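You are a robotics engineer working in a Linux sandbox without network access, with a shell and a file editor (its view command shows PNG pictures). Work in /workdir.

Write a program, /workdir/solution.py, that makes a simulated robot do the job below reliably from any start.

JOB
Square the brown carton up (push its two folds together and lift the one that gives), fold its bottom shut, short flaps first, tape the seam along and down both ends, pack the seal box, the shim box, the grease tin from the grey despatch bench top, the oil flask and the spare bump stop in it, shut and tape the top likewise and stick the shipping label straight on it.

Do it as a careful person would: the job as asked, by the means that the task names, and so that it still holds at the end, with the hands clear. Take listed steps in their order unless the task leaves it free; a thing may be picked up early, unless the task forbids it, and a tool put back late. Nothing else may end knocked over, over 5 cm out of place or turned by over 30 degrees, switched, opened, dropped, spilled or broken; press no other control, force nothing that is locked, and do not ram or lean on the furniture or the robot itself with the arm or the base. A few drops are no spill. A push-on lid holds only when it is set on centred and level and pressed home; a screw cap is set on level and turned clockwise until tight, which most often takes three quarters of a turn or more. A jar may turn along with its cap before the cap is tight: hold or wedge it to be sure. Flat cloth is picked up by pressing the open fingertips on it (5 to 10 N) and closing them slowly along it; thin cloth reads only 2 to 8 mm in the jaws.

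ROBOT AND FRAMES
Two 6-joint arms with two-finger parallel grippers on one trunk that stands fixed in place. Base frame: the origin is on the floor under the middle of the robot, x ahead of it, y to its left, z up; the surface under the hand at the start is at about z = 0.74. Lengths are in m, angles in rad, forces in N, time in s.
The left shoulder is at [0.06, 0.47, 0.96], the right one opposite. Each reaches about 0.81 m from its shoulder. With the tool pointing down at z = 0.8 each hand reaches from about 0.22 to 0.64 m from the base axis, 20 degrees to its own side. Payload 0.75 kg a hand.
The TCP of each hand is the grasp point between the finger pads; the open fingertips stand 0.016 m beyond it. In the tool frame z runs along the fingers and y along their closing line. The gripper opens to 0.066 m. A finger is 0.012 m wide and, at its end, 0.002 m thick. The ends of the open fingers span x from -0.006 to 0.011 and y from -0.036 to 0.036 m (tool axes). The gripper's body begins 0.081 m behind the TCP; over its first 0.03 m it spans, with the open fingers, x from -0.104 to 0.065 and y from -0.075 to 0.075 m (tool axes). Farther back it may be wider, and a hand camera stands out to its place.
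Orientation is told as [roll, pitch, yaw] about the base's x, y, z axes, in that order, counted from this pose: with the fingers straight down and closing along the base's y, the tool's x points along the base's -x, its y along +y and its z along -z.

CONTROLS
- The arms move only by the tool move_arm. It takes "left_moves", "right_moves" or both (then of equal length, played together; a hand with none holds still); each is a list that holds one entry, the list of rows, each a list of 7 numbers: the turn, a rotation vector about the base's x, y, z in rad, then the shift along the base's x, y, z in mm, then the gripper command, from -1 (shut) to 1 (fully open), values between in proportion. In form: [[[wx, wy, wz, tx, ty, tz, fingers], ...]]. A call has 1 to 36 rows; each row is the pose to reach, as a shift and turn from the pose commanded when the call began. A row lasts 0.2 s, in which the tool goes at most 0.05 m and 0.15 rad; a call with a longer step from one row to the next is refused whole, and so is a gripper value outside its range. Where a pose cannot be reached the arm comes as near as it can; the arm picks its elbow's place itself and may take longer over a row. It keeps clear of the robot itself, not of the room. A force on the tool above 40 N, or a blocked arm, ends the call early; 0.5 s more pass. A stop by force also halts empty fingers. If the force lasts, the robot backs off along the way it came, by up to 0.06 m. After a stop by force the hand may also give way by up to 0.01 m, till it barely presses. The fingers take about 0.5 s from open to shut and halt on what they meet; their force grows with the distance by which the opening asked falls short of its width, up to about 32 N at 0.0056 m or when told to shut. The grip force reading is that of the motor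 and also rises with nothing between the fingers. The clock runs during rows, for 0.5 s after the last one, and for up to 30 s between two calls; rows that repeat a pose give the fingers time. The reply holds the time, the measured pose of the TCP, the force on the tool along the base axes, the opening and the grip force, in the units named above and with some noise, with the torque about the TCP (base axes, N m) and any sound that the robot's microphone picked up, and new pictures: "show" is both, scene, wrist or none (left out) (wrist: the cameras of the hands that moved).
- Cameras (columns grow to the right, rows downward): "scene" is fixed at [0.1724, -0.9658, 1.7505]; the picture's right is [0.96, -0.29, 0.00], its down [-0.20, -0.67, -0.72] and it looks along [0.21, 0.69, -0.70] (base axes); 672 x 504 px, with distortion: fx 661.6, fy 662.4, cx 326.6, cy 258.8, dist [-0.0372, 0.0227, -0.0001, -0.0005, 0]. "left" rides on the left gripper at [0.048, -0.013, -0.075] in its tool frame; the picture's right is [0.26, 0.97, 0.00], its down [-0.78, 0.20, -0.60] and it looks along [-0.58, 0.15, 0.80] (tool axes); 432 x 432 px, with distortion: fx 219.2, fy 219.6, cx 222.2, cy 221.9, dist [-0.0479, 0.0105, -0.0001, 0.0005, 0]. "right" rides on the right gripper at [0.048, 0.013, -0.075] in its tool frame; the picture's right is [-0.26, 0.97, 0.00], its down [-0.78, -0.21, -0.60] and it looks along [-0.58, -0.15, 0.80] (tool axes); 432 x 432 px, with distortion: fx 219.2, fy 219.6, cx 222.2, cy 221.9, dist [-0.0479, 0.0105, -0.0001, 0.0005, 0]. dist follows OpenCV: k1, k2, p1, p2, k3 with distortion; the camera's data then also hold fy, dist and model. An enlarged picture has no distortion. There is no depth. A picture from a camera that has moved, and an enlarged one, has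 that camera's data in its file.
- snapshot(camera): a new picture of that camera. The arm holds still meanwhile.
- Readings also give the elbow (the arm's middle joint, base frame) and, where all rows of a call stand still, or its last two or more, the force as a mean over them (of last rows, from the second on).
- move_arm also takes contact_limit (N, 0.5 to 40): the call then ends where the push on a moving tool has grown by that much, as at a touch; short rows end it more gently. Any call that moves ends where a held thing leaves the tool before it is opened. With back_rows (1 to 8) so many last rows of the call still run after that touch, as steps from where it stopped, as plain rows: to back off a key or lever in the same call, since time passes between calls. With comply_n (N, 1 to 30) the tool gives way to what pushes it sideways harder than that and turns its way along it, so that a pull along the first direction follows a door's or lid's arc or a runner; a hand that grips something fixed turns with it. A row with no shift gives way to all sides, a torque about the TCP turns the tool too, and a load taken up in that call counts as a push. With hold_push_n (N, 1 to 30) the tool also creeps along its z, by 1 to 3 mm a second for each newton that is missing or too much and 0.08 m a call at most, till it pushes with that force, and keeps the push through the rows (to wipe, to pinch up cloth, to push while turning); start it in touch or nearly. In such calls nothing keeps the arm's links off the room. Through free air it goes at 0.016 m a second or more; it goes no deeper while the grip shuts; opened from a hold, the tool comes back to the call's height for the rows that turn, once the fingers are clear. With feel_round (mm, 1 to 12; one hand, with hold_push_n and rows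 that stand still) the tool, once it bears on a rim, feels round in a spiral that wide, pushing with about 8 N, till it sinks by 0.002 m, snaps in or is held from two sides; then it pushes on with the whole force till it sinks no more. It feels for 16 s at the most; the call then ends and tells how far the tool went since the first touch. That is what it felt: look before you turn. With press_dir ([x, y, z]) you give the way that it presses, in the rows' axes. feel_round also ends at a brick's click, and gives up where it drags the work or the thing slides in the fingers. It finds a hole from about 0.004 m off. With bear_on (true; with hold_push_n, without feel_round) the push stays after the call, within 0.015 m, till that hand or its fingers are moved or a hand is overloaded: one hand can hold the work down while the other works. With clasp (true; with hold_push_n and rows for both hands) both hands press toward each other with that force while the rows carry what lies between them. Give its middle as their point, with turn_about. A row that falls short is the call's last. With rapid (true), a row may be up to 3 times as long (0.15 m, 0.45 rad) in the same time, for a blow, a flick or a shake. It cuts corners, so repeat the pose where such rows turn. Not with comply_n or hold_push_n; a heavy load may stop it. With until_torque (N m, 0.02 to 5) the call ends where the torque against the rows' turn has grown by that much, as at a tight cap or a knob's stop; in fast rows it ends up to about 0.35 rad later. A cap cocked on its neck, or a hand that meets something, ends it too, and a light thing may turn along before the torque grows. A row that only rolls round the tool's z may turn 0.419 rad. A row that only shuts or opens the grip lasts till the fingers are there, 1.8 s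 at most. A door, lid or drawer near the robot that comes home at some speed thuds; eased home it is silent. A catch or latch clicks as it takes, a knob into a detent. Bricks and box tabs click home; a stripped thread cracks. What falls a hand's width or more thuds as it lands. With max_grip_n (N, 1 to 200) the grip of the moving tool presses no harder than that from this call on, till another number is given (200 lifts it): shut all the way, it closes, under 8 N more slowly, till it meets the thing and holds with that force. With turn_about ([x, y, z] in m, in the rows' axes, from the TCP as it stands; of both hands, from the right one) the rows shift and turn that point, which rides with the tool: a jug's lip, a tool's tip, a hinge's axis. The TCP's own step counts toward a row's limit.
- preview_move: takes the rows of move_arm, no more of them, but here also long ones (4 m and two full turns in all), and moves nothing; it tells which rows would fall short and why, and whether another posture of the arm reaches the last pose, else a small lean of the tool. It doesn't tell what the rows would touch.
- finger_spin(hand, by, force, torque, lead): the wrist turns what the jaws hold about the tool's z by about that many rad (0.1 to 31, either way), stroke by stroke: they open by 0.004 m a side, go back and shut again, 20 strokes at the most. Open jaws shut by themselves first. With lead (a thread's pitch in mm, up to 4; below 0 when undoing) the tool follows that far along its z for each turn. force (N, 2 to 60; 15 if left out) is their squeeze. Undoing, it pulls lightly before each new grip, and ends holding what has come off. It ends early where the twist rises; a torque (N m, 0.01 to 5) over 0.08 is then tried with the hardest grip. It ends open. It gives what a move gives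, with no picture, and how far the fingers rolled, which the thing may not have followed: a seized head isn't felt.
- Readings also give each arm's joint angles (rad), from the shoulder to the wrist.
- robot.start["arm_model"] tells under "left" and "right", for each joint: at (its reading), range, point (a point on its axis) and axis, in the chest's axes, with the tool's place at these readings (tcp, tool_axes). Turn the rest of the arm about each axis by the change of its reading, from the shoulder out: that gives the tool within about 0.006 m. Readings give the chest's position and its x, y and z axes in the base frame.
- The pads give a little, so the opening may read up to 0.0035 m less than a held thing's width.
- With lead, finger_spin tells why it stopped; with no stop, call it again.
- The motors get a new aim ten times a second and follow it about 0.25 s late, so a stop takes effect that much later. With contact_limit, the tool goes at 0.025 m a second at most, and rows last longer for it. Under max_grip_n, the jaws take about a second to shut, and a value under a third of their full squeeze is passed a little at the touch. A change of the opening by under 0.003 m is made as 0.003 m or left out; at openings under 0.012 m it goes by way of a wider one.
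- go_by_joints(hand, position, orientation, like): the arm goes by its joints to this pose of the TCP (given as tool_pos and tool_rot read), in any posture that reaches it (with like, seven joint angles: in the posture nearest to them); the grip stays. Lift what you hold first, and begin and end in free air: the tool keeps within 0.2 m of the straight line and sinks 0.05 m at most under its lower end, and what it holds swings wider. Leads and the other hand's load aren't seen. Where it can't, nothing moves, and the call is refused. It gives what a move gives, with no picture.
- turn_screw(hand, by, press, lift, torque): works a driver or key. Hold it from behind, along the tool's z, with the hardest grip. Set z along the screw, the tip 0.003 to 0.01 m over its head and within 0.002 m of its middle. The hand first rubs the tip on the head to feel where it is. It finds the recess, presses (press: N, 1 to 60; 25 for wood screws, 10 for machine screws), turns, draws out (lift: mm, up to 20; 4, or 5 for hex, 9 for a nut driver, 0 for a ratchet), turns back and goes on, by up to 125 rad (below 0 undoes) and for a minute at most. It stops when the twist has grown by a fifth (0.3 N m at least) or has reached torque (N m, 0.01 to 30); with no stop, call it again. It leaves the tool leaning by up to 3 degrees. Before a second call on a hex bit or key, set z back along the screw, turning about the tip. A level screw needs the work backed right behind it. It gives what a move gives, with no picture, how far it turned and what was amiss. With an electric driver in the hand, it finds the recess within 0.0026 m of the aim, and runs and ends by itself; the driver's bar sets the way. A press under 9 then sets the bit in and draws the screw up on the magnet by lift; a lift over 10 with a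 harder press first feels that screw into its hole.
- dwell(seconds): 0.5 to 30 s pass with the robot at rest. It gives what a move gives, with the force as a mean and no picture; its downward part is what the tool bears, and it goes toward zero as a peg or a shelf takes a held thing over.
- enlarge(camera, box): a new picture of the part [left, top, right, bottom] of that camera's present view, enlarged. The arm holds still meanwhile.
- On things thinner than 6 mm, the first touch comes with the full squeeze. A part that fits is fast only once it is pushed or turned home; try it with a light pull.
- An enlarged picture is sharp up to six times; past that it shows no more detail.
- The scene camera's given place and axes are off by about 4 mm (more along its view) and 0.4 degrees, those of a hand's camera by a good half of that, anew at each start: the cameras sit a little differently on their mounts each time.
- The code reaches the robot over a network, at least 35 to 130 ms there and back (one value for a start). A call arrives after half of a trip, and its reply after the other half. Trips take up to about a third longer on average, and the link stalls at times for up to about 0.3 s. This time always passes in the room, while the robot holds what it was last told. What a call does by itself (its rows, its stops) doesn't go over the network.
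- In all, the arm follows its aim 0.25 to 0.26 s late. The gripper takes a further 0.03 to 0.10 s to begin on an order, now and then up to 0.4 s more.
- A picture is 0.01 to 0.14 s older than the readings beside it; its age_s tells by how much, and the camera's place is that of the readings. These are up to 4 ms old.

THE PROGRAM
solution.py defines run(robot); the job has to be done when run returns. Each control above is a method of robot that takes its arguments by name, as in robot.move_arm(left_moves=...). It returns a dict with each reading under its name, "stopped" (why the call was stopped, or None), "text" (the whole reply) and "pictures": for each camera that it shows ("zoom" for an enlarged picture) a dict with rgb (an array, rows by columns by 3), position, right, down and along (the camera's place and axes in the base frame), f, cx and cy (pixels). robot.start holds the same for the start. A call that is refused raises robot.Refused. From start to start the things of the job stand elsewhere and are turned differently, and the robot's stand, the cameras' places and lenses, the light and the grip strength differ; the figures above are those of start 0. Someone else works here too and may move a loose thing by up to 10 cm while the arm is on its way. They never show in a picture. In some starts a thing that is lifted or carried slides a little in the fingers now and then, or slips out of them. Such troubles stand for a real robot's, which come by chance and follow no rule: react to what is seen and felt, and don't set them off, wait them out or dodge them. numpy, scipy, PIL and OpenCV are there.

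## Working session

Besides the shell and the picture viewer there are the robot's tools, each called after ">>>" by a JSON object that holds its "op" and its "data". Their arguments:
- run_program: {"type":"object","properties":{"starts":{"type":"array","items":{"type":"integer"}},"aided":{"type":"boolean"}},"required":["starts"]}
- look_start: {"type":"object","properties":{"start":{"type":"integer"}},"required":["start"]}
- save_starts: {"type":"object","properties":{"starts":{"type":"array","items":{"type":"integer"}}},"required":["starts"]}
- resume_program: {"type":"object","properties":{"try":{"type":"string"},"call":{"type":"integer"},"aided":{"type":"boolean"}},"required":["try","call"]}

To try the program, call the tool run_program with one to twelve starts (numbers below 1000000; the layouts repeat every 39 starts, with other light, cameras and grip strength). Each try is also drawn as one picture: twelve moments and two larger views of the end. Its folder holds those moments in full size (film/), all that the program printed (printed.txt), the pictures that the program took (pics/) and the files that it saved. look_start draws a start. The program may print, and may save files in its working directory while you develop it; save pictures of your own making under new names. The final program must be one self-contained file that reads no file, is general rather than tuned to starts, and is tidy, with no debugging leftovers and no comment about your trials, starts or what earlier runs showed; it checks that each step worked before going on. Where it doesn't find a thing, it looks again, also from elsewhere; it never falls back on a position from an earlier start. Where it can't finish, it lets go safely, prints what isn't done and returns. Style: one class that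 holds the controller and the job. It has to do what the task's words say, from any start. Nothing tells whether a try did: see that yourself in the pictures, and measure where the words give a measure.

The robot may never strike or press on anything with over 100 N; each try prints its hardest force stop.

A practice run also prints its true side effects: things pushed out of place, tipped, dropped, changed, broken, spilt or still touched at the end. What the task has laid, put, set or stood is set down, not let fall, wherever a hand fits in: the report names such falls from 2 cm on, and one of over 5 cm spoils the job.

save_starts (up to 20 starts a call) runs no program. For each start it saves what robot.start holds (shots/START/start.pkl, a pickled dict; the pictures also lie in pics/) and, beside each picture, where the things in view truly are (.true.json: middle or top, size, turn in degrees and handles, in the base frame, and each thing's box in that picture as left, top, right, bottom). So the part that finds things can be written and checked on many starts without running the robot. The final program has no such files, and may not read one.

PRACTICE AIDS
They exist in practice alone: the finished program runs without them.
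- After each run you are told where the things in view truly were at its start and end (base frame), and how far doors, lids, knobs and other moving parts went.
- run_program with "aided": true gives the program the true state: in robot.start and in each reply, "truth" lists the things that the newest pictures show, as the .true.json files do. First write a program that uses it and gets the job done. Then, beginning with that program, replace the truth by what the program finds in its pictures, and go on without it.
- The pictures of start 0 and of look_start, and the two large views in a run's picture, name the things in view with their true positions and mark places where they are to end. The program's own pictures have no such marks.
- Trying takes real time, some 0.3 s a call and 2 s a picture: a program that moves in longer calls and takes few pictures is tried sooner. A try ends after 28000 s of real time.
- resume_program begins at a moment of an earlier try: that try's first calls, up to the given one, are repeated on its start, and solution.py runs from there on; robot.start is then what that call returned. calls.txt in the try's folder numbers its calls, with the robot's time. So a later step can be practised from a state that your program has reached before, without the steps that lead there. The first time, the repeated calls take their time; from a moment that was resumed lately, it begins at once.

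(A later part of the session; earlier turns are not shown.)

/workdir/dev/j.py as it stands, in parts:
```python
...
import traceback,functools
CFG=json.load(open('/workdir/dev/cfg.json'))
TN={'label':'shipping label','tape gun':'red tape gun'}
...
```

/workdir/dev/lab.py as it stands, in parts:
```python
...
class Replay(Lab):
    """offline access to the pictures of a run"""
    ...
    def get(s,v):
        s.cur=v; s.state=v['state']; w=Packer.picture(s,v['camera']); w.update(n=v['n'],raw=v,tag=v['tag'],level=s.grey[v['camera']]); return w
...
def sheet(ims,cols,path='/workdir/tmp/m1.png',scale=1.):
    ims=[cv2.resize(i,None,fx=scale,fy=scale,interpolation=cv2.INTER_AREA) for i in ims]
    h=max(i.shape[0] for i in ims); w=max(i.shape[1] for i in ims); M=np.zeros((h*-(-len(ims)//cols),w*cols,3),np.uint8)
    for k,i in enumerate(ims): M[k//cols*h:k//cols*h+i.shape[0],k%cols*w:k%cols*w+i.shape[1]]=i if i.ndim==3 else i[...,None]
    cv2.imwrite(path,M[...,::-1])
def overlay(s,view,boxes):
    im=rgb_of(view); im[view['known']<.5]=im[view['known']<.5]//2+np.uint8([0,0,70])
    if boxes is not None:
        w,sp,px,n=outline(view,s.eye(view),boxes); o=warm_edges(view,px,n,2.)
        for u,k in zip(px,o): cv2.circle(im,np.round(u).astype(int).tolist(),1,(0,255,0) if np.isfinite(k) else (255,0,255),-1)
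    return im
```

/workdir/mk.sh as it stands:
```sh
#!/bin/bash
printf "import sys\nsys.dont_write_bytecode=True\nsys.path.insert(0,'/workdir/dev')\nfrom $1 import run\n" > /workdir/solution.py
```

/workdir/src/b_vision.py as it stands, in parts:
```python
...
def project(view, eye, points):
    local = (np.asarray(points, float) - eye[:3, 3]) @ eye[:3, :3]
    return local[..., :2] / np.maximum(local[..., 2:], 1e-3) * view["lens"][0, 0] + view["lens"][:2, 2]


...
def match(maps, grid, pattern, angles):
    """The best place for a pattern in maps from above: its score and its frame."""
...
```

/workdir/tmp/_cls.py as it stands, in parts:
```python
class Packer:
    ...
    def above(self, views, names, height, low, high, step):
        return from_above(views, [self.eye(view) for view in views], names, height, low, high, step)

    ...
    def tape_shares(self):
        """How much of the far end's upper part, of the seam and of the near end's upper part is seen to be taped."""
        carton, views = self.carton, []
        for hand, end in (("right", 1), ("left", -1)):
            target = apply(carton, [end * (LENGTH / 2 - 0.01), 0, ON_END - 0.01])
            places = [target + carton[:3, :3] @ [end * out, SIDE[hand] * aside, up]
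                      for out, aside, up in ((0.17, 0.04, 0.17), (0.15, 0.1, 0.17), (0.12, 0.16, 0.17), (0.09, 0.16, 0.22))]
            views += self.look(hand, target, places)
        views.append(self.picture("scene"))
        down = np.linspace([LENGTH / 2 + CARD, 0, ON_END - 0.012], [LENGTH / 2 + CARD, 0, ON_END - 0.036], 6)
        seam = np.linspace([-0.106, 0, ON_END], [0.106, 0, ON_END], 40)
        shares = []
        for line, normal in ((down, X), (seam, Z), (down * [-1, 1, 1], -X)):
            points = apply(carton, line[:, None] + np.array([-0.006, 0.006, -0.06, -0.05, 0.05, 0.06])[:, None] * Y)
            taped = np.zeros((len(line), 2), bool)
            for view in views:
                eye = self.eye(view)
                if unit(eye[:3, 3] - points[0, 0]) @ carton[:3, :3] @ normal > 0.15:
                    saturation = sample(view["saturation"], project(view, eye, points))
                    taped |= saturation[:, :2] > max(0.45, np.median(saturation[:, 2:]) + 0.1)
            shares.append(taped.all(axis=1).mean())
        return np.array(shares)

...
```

```bash
cd /workdir; cat > sum.sh <<'EOF'
#!/bin/bash
# sum.sh run : one block per start
for d in $(ls -d /workdir/runs/$1_* | sort -V); do echo -n "== $(basename $d) "; grep -hE "CK|RECOVER|TROUBLE|END|Error|tape \[|label [-0-9N]|plan" $d/log.txt | sed "s/'attempt', //; s/'//g" | cut -c1-${2:-150} | awk '/CK/{printf "%s:%s ",$4,$5; c=1; next}{if(c)print ""; c=0; print}'; echo; done | grep -v '^$'
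EOF
chmod +x sum.sh; grep -E "find|locate|CK|set_down|text" runs/085_start1/log.txt | head -12 | cut -c1-150; echo; awk '/CK clear/{f=1} f' runs/085_start13/log.txt | grep -v share | head -12 | cut -c1-170; echo;  awk '/CK clear/{f=1} f' runs/085_start2/log.txt | grep -v share | head -24 | cut -c1-190; echo; awk '/CK clear/{f=1} f' runs/085_start9/log.txt | grep -v share | head -20 | cut -c1-190
```

```text
[62 96] find seal box [0.457 0.287] 162 err [-1. -3.] -1 
[62 96] find shim box [0.422 0.103] -175 err [-2. -3.] 0 
[62 96] find grease tin [0.335 0.21 ] 0 err [-2. -3.]  
[62 96] find oil flask [0.439 0.19 ] -93 err [-1. -3.] 0 
[62 96] find spare bump stop NONE [0.54, 0.072, 0.76]
[80 123] find spare bump stop NONE [0.54, 0.072, 0.76]
[88 132] locate [ 0.467 -0.202] -90 err [-3. -2. -1. -0.] moved [-0.  0.  0.] th 2/2 [2 3 0 0] [0 0 0 0 0 0 0 0]
[151 235] find seal box [0.457 0.285] 162 err [-1. -5.] -1 
[151 235] find shim box [0.422 0.102] -175 err [-2. -4.] 0 
[151 235] find grease tin [0.335 0.21 ] 0 err [-2. -3.]  
[151 235] find oil flask [0.439 0.19 ] -93 err [-1. -3.] 0 
[151 235] find spare bump stop NONE [0.54, 0.072, 0.76]

[130 211] CK clear 130 real 91
[143 233] locate [ 0.454 -0.307] -87 err [-3. -1. -0.  0.] moved [-12.  30. -13.] th 2/2 [0 0 0 0] [0 0 0 0 0 0 0 0]
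[156 253] locate [ 0.47  -0.316] -91 err [-2. -1. -0.  0.] moved [  4.  21. -17.] th 2/2 [0 0 0 0] [0 0 0 0 0 0 0 0]
[169 274] locate [ 0.474 -0.318] -91 err [-2. -0. -0.  0.] moved [  7.  19. -17.] th 2/2 [0 0 0 0] [0 0 0 0 0 0 0 0]
[182 294] locate [ 0.474 -0.32 ] -91 err [-2. -1. -0.  0.] moved [  7.  17. -17.] th 2/2 [0 0 0 0] [0 0 0 0 0 0 0 0]
[182 294] RECOVER the flat carton could not be slid to its place ['attempt', 'square', 'drag']
[182 294] L [ 0.392 -0.137  0.964] e[ 2. -1.  1.] F[-7 11  0] o0.0660 R [ 0.299 -0.398  0.986] e[-5.  1. -4.] F[7 1 2] o0.0660
[190 303] locate [ 0.474 -0.321] -91 err [-2. -1. -0.  0.] moved [ 0. -0.  0.] th 2/2 [1 0 0 1] [0 0 0 0 0 0 0 0]
[203 324] locate [ 0.474 -0.322] -90 err [-3. -1. -0.  0.] moved [  8.  15. -16.] th 2/2 [1 0 0 1] [0 0 0 0 0 0 0 0]
[216 344] locate [ 0.476 -0.323] -90 err [-3. -1. -0.  0.] moved [  9.  14. -16.] th 2/2 [0 0 0 1] [0 0 0 0 0 0 0 0]
[229 365] locate [ 0.475 -0.326] -90 err [-3. -1. -0.  0.] moved [  8.  11. -16.] th 2/2 [0 0 0 1] [0 0 0 0 0 0 0 0]
[242 386] locate [ 0.473 -0.328] -89 err [-2. -1. -0.  0.] moved [  7.   9. -15.] th 2/2 [0 0 0 0] [0 0 0 0 0 0 0 0]

[175 263] CK clear 175 real 145
[188 285] locate [ 0.398 -0.171] -89 err [ 0.  4. -1.  0.] moved [28. -6.  1.] th 2/2 [1 0 0 0] [0 0 0 0 0 0 0 0]
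[200 302] locate [ 0.382 -0.167] -91 err [ 0.  4. -1.  0.] moved [12. -2. -1.] th 2/2 [1 0 0 0] [0 0 0 0 0 0 0 0]
[221 335] locate [ 0.384 -0.165] -90 err [-0.  4. -1.  0.] moved [ 2. -2.  1.] th 19/20 [1 0 0 0] [0 0 0 0 0 0 0 0]
[237 377] locate [ 0.39  -0.042] -91 err [-0.  4.  0. -0.] moved [ 6. 57. -1.] th 93/93 [1 0 0 0] [0 0 0 0 0 0 0 0]
[238 379] CK square 238 real 117
[254 409] locate [ 0.396 -0.038] -91 err [ 1.  3. -0. -0.] moved [5. 4. 1.] th 88/88 [-1  1  0  0] [0 0 0 0 0 0 0 0]
[255 411] CK stand 255 real 30
[269 430] locate [ 0.401 -0.033] -75 err [ 1.  3. -0.  0.] moved [ 5.  5. 16.] th 74/74 [-8  1 -4  0] [-8  0 -3  0  0  0  0  0]
[296 479] locate [ 0.458 -0.015] 1 err [ 0.  3. -0. -0.] moved [58. 18. 76.] th 50/50 [-4 87 -4 87] [-5  1 -1  1  1  0  1 -1]
[297 480] CK short1 297 real 72
[297 480] RECOVER the left arm cannot reach [ 0.33 -0.12  1.04] ['seal', 'shift', 'tow', 'travel', 'solve']
[297 480] L [0.411 0.151 1.11 ] e[ 3. -1. -1.] F[ 9 -5  4] o0.0655 R [ 0.396 -0.219  1.11 ] e[-1.  0. -0.] F[-7 -3 -4] o0.0661
[305 489] locate [ 0.459 -0.015] 1 err [ 1.  3. -0. -0.] moved [1. 0. 0.] th 49/50 [ -5  87 -10  86] [-5  1 -1  1  1  0  1 -1]
[305 489] RECOVER the left arm cannot reach [ 0.33 -0.12  1.04] ['seal', 'shift', 'tow', 'travel', 'solve']
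[305 489] L [0.353 0.124 1.119] e[-1.  1. -0.] F[ 8 -8  5] o0.0655 R [ 0.348 -0.15   1.121] e[-2.  1.  2.] F[8 7 5] o0.0661
[313 497] locate [ 0.459 -0.015] 1 err [ 1.  4. -0. -0.] moved [-0.  0. -0.] th 49/50 [ -5  87 -11  86] [-5  1 -1  1  1  0  1 -1]
[313 497] RECOVER the left arm cannot reach [ 0.33 -0.12  1.04] ['seal', 'shift', 'tow', 'travel', 'solve']
[313 497] L [0.354 0.124 1.118] e[ 0.  0. -1.] F[ 8 -8  4] o0.0655 R [ 0.352 -0.151  1.121] e[ 1. -0.  2.] F[8 7 5] o0.0661
[321 506] locate [ 0.459 -0.015] 1 err [ 1.  4. -0. -0.] moved [0. 0. 0.] th 49/50 [ -5  87 -13  85] [-5  1 -1  1  1  0  1 -1]
[321 506] RECOVER the left arm cannot reach [ 0.33 -0.12  1.04] ['seal', 'shift', 'tow', 'travel', 'solve']
[321 506] L [0.355 0.125 1.119] e[ 1.  2. -0.] F[ 8 -8  6] o0.0655 R [ 0.349 -0.149  1.121] e[-1.  2.  2.] F[7 8 5] o0.0661
[321 506] TROUBLE the left arm cannot reach [ 0.33 -0.12  1.04] ['seal', 'shift', 'tow', 'travel', 'solve']
[321 506] L [0.355 0.125 1.119] e[ 1.  2. -0.] F[ 8 -8  6] o0.0655 R [ 0.349 -0.149  1.121] e[-1.  2.  2.] F[7 8 5] o0.0661

[178 290] CK clear 178 real 163
[191 313] locate [ 0.368 -0.202] -65 err [-5. -1. -1.  0.] moved [18.  3. 25.] th 2/2 [0 0 0 0] [0 0 0 0 0 0 0 0]
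[203 332] locate [ 0.36  -0.203] -93 err [-5. -0. -1.  0.] moved [10.  2. -3.] th 2/2 [0 0 0 0] [0 0 0 0 0 0 0 0]
[215 349] locate [ 0.358 -0.203] -92 err [-5. -0. -1.  0.] moved [ 8.  1. -2.] th 2/2 [ 1  0 -1  0] [0 0 0 0 0 0 0 0]
[235 384] locate [ 0.361 -0.198] -91 err [-5. -1. -1.  0.] moved [2. 1. 1.] th 19/20 [ 0  0 -1  1] [1 0 0 0 0 0 0 0]
[251 427] locate [ 0.368 -0.079] -92 err [-5.  0. -0. -0.] moved [ 7. 55. -2.] th 94/93 [ 0  0 -1  0] [ 1  0  0  0  0  0 -1  1]
[252 429] CK square 252 real 136
[259 448] RECOVER the carton is not between the hands ['attempt', 'stand_up', 'carry', 'check']
[259 448] L [0.403 0.031 0.895] e[  0. -36.  -3.] F[-7  6  4] o0.0000 R [ 0.394 -0.185  0.897] e[ 3. 37.  4.] F[-6 -4  4] o0.0660
[279 472] locate [ 0.368 -0.079] -92 err [ 18.  -9. -48.  -2.] moved [0. 0. 0.] th 94/92 [ 0  0 -1  0] [ 1  1  1 -1  0  0 -1  1]
[279 472] RECOVER the carton was not found in the shape that it should have ['attempt', 'recover', 'locate']
[279 472] L [0.394 0.106 1.064] e[4. 1. 1.] F[11 -7  2] o0.0660 R [ 0.364 -0.266  1.061] e[ 1. -1. -0.] F[-6 -2 -3] o0.0660
[299 494] locate [ 0.368 -0.079] -92 err [ 18.  -9. -48.  -2.] moved [0. 0. 0.] th 94/92 [ 0  0 -1  0] [ 1  1  1 -1  0  0 -1  1]
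[299 494] RECOVER the carton was not found in the shape that it should have ['attempt', 'recover', 'locate']
[299 494] L [0.394 0.106 1.065] e[4. 2. 2.] F[ 9 -6  3] o0.0660 R [ 0.364 -0.266  1.061] e[ 1. -1.  0.] F[-6 -1 -3] o0.0660
[319 516] locate [ 0.368 -0.079] -92 err [ 18.  -9. -48.  -2.] moved [0. 0. 0.] th 94/92 [ 0  0 -1  0] [ 1  1  1 -1  0  0 -1  1]
[319 516] RECOVER the carton was not found in the shape that it should have ['attempt', 'recover', 'locate']
[319 516] L [0.394 0.105 1.063] e[ 4.  0. -0.] F[10 -7  3] o0.0660 R [ 0.363 -0.266  1.06 ] e[-0. -0. -0.] F[-7 -1 -3] o0.0660
[319 516] TROUBLE the carton was not found in the shape that it should have ['attempt', 'recover', 'locate']
[319 516] L [0.394 0.105 1.063] e[ 4.  0. -0.] F[10 -7  3] o0.0660 R [ 0.363 -0.266  1.06 ] e[-0. -0. -0.] F[-7 -1 -3] o0.0660
```

```bash
cd /workdir; grep -l "plans.pkl" tmp/*.py; cat > tmp/t24.py <<'EOF'
import sys; sys.path.insert(0,'/workdir/dev')
from j import *
s=Replay('085_start1'); s.places={}; s.blocks={}
V=[s.get(v) for v in s.saved if v['n']<=62]
name='spare bump stop'; P=np.array([.54,.072])
maps,grid,_=s.above(V,['orange','light','dark','saturation','value'],TABLE+.04,P-.06,P+.06,.001)
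print(match(maps,grid,THINGS[name][3],[0])[0])
for p in THINGS[name][3]: print(p, match(maps,grid,[p],[0])[0])
ims=[np.uint8(np.clip(maps[k]*200+(100 if k=='light' else 0),0,255)).repeat(2,0).repeat(2,1) for k in maps]
for w in V:
    u=project(w,s.eye(w),np.r_[P,.77])
    if (u>20).all() and (u<412).all() and len(ims)<18:
        im=cv2.getRectSubPix(overlay(s,w,None),(60,60),tuple(map(float,u))); ims.append(cv2.resize(im,(240,240),interpolation=cv2.INTER_CUBIC))
sheet(ims,6)
EOF
python3 tmp/t24.py; cp tmp/m1.png tmp/m2.png; python3 - <<'EOF'
import cv2,glob
f=sorted(glob.glob('/workdir/runs/085_start9/film/*')); print([x.split('/')[-1] for x in f])
EOF
```

```text
tmp/t11.py
tmp/t12.py
tmp/t22.py
0.3968682
('orange', 1, (0, 0, 0.019), (0, 0, 0.007)) 0.53968126
('orange', -0.6, (0, 0, 0.03), (0, 0, 0.022)) 3.4540273e-17
('light', -0.1, (0, 0, 0.006)) 0.035659194
('light', 0.1, (0, 0, 0.018), (0, 0, 0.007)) 9.281449e-05
('dark', 0.3, (0, 0, 0.006)) 0.1351527
('dark', -0.3, (0, 0, 0.018), (0, 0, 0.007)) 1.0408341e-18
['00_0s.png', '01_31s.png', '02_55s.png', '03_90s.png', '04_140s.png', '05_197s.png', '06_252s.png', '07_333s.png', '08_450s.png', '09_488s.png', '10_504s.png', '11_516s.png']
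```

View /workdir/tmp/m2.png

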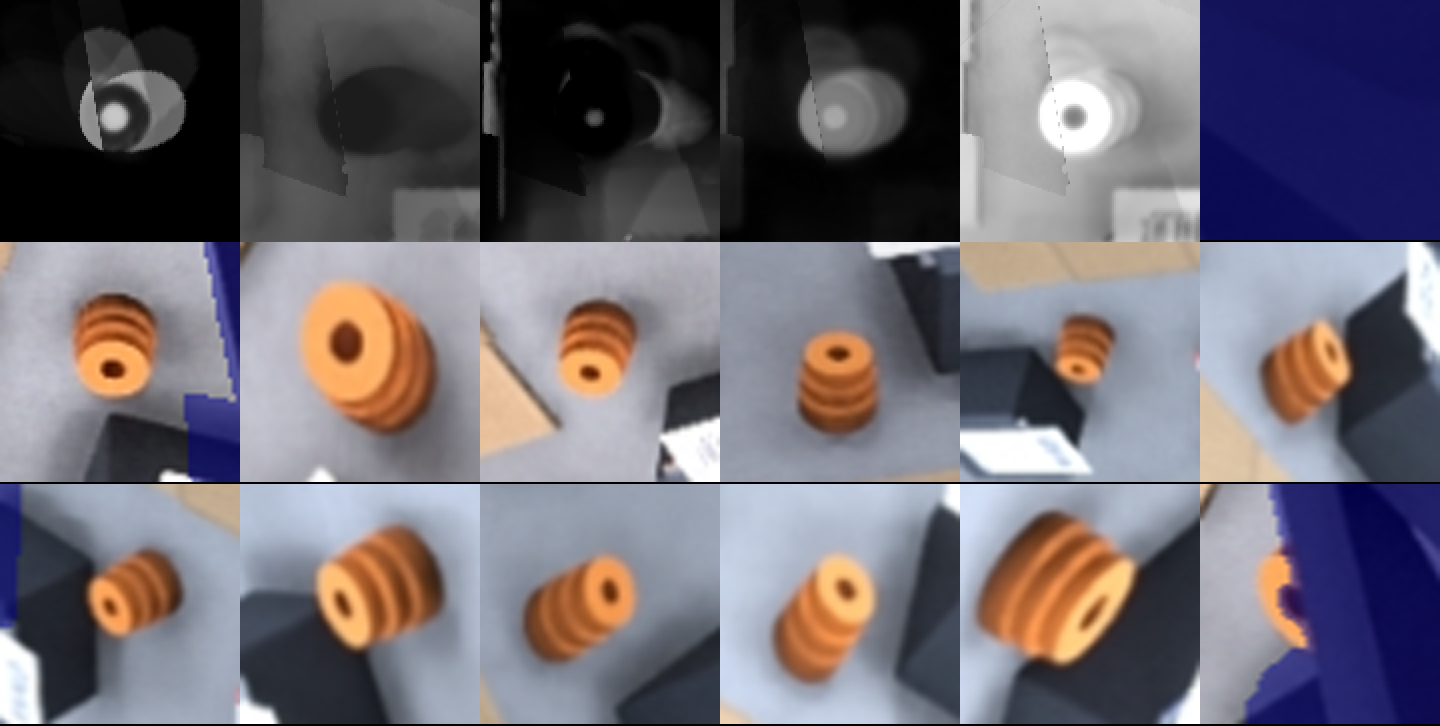

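```bash
cd /workdir && ls && wc -l src/*.py && cat cfg.sh sum.sh log.sh && cat dev/j.py
```

```text
cfg.sh
dev
log.sh
mk.sh
pics
res.sh
runs
shots
solution.py
src
start0
sum.sh
tmp
tools_montage.py
   347 src/a_geom.py
   153 src/a_poses.py
   230 src/b_vision.py
   188 src/c_motion.py
   188 src/d_look.py
   271 src/e_bench.py
   245 src/f_carton.py
   128 src/g_tape.py
   147 src/h_job.py
  1897 total
#!/bin/bash
echo "$1" > /workdir/dev/cfg.json; /workdir/mk.sh j
#!/bin/bash
# sum.sh run : one block per start
for d in $(ls -d /workdir/runs/$1_* | sort -V); do echo -n "== $(basename $d) "; grep -hE "CK|RECOVER|TROUBLE|END|Error|tape \[|label [-0-9N]|plan" $d/log.txt | sed "s/'attempt', //; s/'//g" | cut -c1-${2:-150} | awk '/CK/{printf "%s:%s ",$4,$5; c=1; next}{if(c)print ""; c=0; print}'; echo; done | grep -v '^$'
#!/bin/bash
# log.sh run [tail] [exclude-pattern]
for d in /workdir/runs/$1*; do echo "== $(basename $d)"; cut -c1-210 $d/log.txt | grep -vE "${3:-share|real}" | tail -${2:-40}; done
from lab import *
import traceback,functools
CFG=json.load(open('/workdir/dev/cfg.json'))
TN={'label':'shipping label','tape gun':'red tape gun'}
def where(e): return [f'{x.name}' for x in traceback.extract_tb(e.__traceback__) if '_cls' in x.filename][-5:]
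class J(Lab):
    verbose=False
    def call(s,name,**k):
        r=Packer.call(s,name,**k); s.n+=1; s.take(r); s.raw=r
        ex=[l[:200] for l in r['text'].split('\n') if not l.startswith(('time_s','left_','right_','chest','left joints','right joints','taken','stops so')) and name!='enlarge']
        if ex: s.p('text',*ex)
        if name=='move_arm':
            F={h:np.linalg.norm(r[h+'_force']) for h in SIDE}
            who=[x.name for x in traceback.extract_stack() if '_cls' in x.filename and x.name not in('move','play','swing','roll','call')][-1]
            if (s.verbose and who!='travel') or max(F.values())>30: s.st(' ',who,f'{s.span():.4f}')
            if who in CFG.get('film',[]): s.film()
            if who in CFG.get('wrist',[]): s.tag=who; s.picture('left'); s.tag=''
        return r
    def move(s,**k):
        who=[x.name for x in traceback.extract_stack() if '_cls' in x.filename and x.name not in('roll',)][-1]
        P={h:np.reshape(k[h],(-1,4,4)) for h in SIDE if h in k}; n=max([1]+[len(p) for p in P.values()]); st=CFG.get('split',{}).get(who)
        if not st or n==1: return super().move(**k)
        for i in range(0,n,st): super().move(**{**k,**{h:p[i:i+st] for h,p in P.items()},'free':k.get('free',()) if i+st>=n else ()})
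    def film(s):
        P=s.carton[:3,3]; r=CFG.get('r',.24); keep=dict(s.state); s.truth={}
        if not hasattr(s,'sc'): s.sc={k:v for k,v in s.robot.snapshot(camera='scene')['pictures']['scene'].items() if k not in('rgb','truth')}; s.n+=1
        q=apply(inverse(camera_pose(s.sc)),P); u=q[:2]/q[2]*s.sc['f']+[s.sc['cx'],s.sc['cy']]; w=r/q[2]*s.sc['f']; u=np.clip(u,w,[672-w,504-w])
        s.call('enlarge',camera='scene',box=[int(a) for a in np.r_[u-w,u+w]]); C,th,f=s.tell('   film',())
        if C is not None: s.p('      tips',*[(apply(inverse(C)@s.tool(h),FINGERTIP)*1e3).round(0) for h in SIDE])
    def locate(s,*a,**k):
        before=s.carton; s.truth={k:v for k,v in s.truth.items() if not any(w in k for w in('wall','flap','carton'))}; s.tag='locate'
        try: share=super().locate(*a,**k)
        finally:
            C,th,f=s.true_carton(); s.tag=''
            if C is not None:
                if C[:3,2]@s.carton[:3,2]<0: C=C@pose(axes=rot(X*np.pi)); f=f[[6,5,4,7,2,1,0,3]]; th=np.pi-th
                d=difference(C,s.carton)*[1e3,1e3,1e3,57.3,57.3,57.3]; m=difference(before,s.carton)*[1e3,1e3,1e3,57.3,57.3,57.3]
                s.p('locate',s.carton[:2,3],f'{bearing(s.carton[:,0])/DEG:.0f} err',d.round(0)[[0,1,2,5]],'moved',m.round(0)[[0,1,5]],f'th {s.corner/DEG:.0f}/{th/DEG:.0f}',(s.flaps[:4]/DEG).round(0).astype(int),(f/DEG).round(0).astype(int))
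        s.p(f'  share {share:.2f}'); return share
    def find_near(s,name,views,*a):
        P=super().find_near(name,views,*a); t=s.truth.get(TN.get(name,name))
        if P is None: s.p('find',name,'NONE',t and t['centre'])
        elif t: s.p('find',name,P[:2,3],f'{bearing(P[:,0])/DEG:.0f} err',((P[:2,3]-t['centre'][:2])*1e3).round(0),f"{wrap(bearing(P[:,0])/DEG-t['yaw']-90*(name=='label'),180):.0f}" if 'tin' not in name and 'bump' not in name else '',f"tilt {t['tilt']}" if t['tilt'] else '')
        return P
    upset=False
    def note_trouble(s,e):
        s.p('RECOVER',e,where(e)); s.st(); s.upset=True
        s.count=getattr(s,'count',0)+1
        if CFG.get('fatal') and s.count>=CFG['fatal']: raise KeyboardInterrupt
    def plan(s):
        t=time.time(); super().plan(); f=lambda P:f'({P[0,3]:.2f},{P[1,3]:.2f},{bearing(P[:,0])/DEG:.0f})'
        s.p('plan',f(s.fold_place),f(s.work_place),f(s.pack_place),f'edges {s.near_edge:.2f} {s.left_edge:.2f} t {time.time()-t:.1f}',[n for n in SLOTS if not s.ready(n,s.places[n])])
    def set_down(s,hand,place):
        s.p('set_down',hand,s.held[hand][0],place[:2,3]); return super().set_down(hand,place)
    def gun_true(s,guess):
        t=s.truth['red tape gun']; hb=np.array([.1535,.0625,.029])
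        def res(x):
            G=nudged(guess,x); R=G[:3,:3]
            return np.r_[(apply(G,[0,0,.029])-t['centre'])*1e3,(apply(G,[-.094,-.0165,.029])-t['handles'][0])*1e3,np.degrees(np.arccos(np.clip(R[2,2],-1,1)))-t['tilt'],
              np.degrees(wrap(np.arctan2(R[1,0],R[0,0])-DEG*t['yaw']))*np.hypot(R[0,0],R[1,0]),(2*np.abs(R[2])@hb-np.diff(t['foot_top_z'])[0])*500,x[3:]]
        return nudged(guess,least_squares(res,np.zeros(6)).x)
    def gun_note(s,tag):
        if 'red tape gun' in s.fresh:
            G=s.gun_true(s.tool('right')@s.held['right'][1]); g=inverse(G)@s.tool('right')
            s.p(tag,'gun in hand',(difference(gun_grasp(52,-.043,.022),g)*[1e3,1e3,1e3,57.3,57.3,57.3]).round(1)); return inverse(g)
    def sight_gun(s):
        s.tag='gun'
        try: share=super().sight_gun()
        finally: s.tag=''
        g=inverse(s.held['right'][1]); T=s.tool('right')@s.held['right'][1]; e=''
        if 'red tape gun' in s.truth: G=s.gun_true(T); e=((apply(T,ROLLER)-apply(G,ROLLER))@s.carton[:3,:3]*1e3).round(0),(rotvec(T@inverse(G))@s.carton[:3,:3]/DEG).round(0)
        s.p(f'sight {share:.2f}',(difference(gun_grasp(40),g)*[1e3,1e3,1e3,57.3,57.3,57.3]).round(1),'err',e)
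    def roll(s,*st,**k):
        r=super().roll(*st,**k)
        if CFG.get('rolls'): s.p('  roll',np.round(st[-1],3),'->',(r*1e3).round(0),f"o{s.opening('right'):.4f}")
        if CFG.get('rolls',0)>1: s.true_roller()
        return r
    def true_roller(s):
        s.truth={}; s.picture('scene'); C,_,_=s.true_carton()
        if C[2,2]<0: C=C@pose(axes=rot(X*np.pi))
        if C[:3,0]@s.carton[:3,0]<0: C=C@pose(axes=rot(Z*np.pi))
        G=inverse(C)@s.gun_true(s.tool('right')@s.held['right'][1])
        s.p('      true roller',(apply(G,ROLLER)*1e3).round(0),'dip',round(np.degrees(np.arctan2(-G[2,0],G[0,0]))),'axle',(G[:3,2]).round(2))
    def tape_shares(s):
        s.tag='tape'; r=super().tape_shares(); s.tag=''; s.p('tape',r); return r
    def label_turn(s):
        s.tag='label'; r=super().label_turn(); s.tag=''; t=s.truth.get('shipping label'); s.p('label',r,t and (t['centre'],t['yaw'],t['tilt'])); return r
if CFG.get('patch'): exec(compile(open(f"/workdir/dev/{CFG['patch']}.py").read(),'patch_cls','exec'))
def run(robot):
    res=CFG.get('resume'); s=J(robot,resume=res); go=not res; s.verbose=False
    try:
        for name,step,*a in s.steps():
            if go:
                s.verbose=name in CFG.get('verbose',[]); t=time.time(); s.attempt(step,*a); s.ck(name,f'real {time.time()-t:.0f}')
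                if name==CFG.get('stop'): break
            go=go or name==res[1]
        s.withdraw(*SIDE); s.p('END')
    except Trouble as e: s.p('TROUBLE',e,where(e)); s.st()
    except KeyboardInterrupt: pass
    except Exception: s.p(traceback.format_exc()[-1500:])
    s.save()
```

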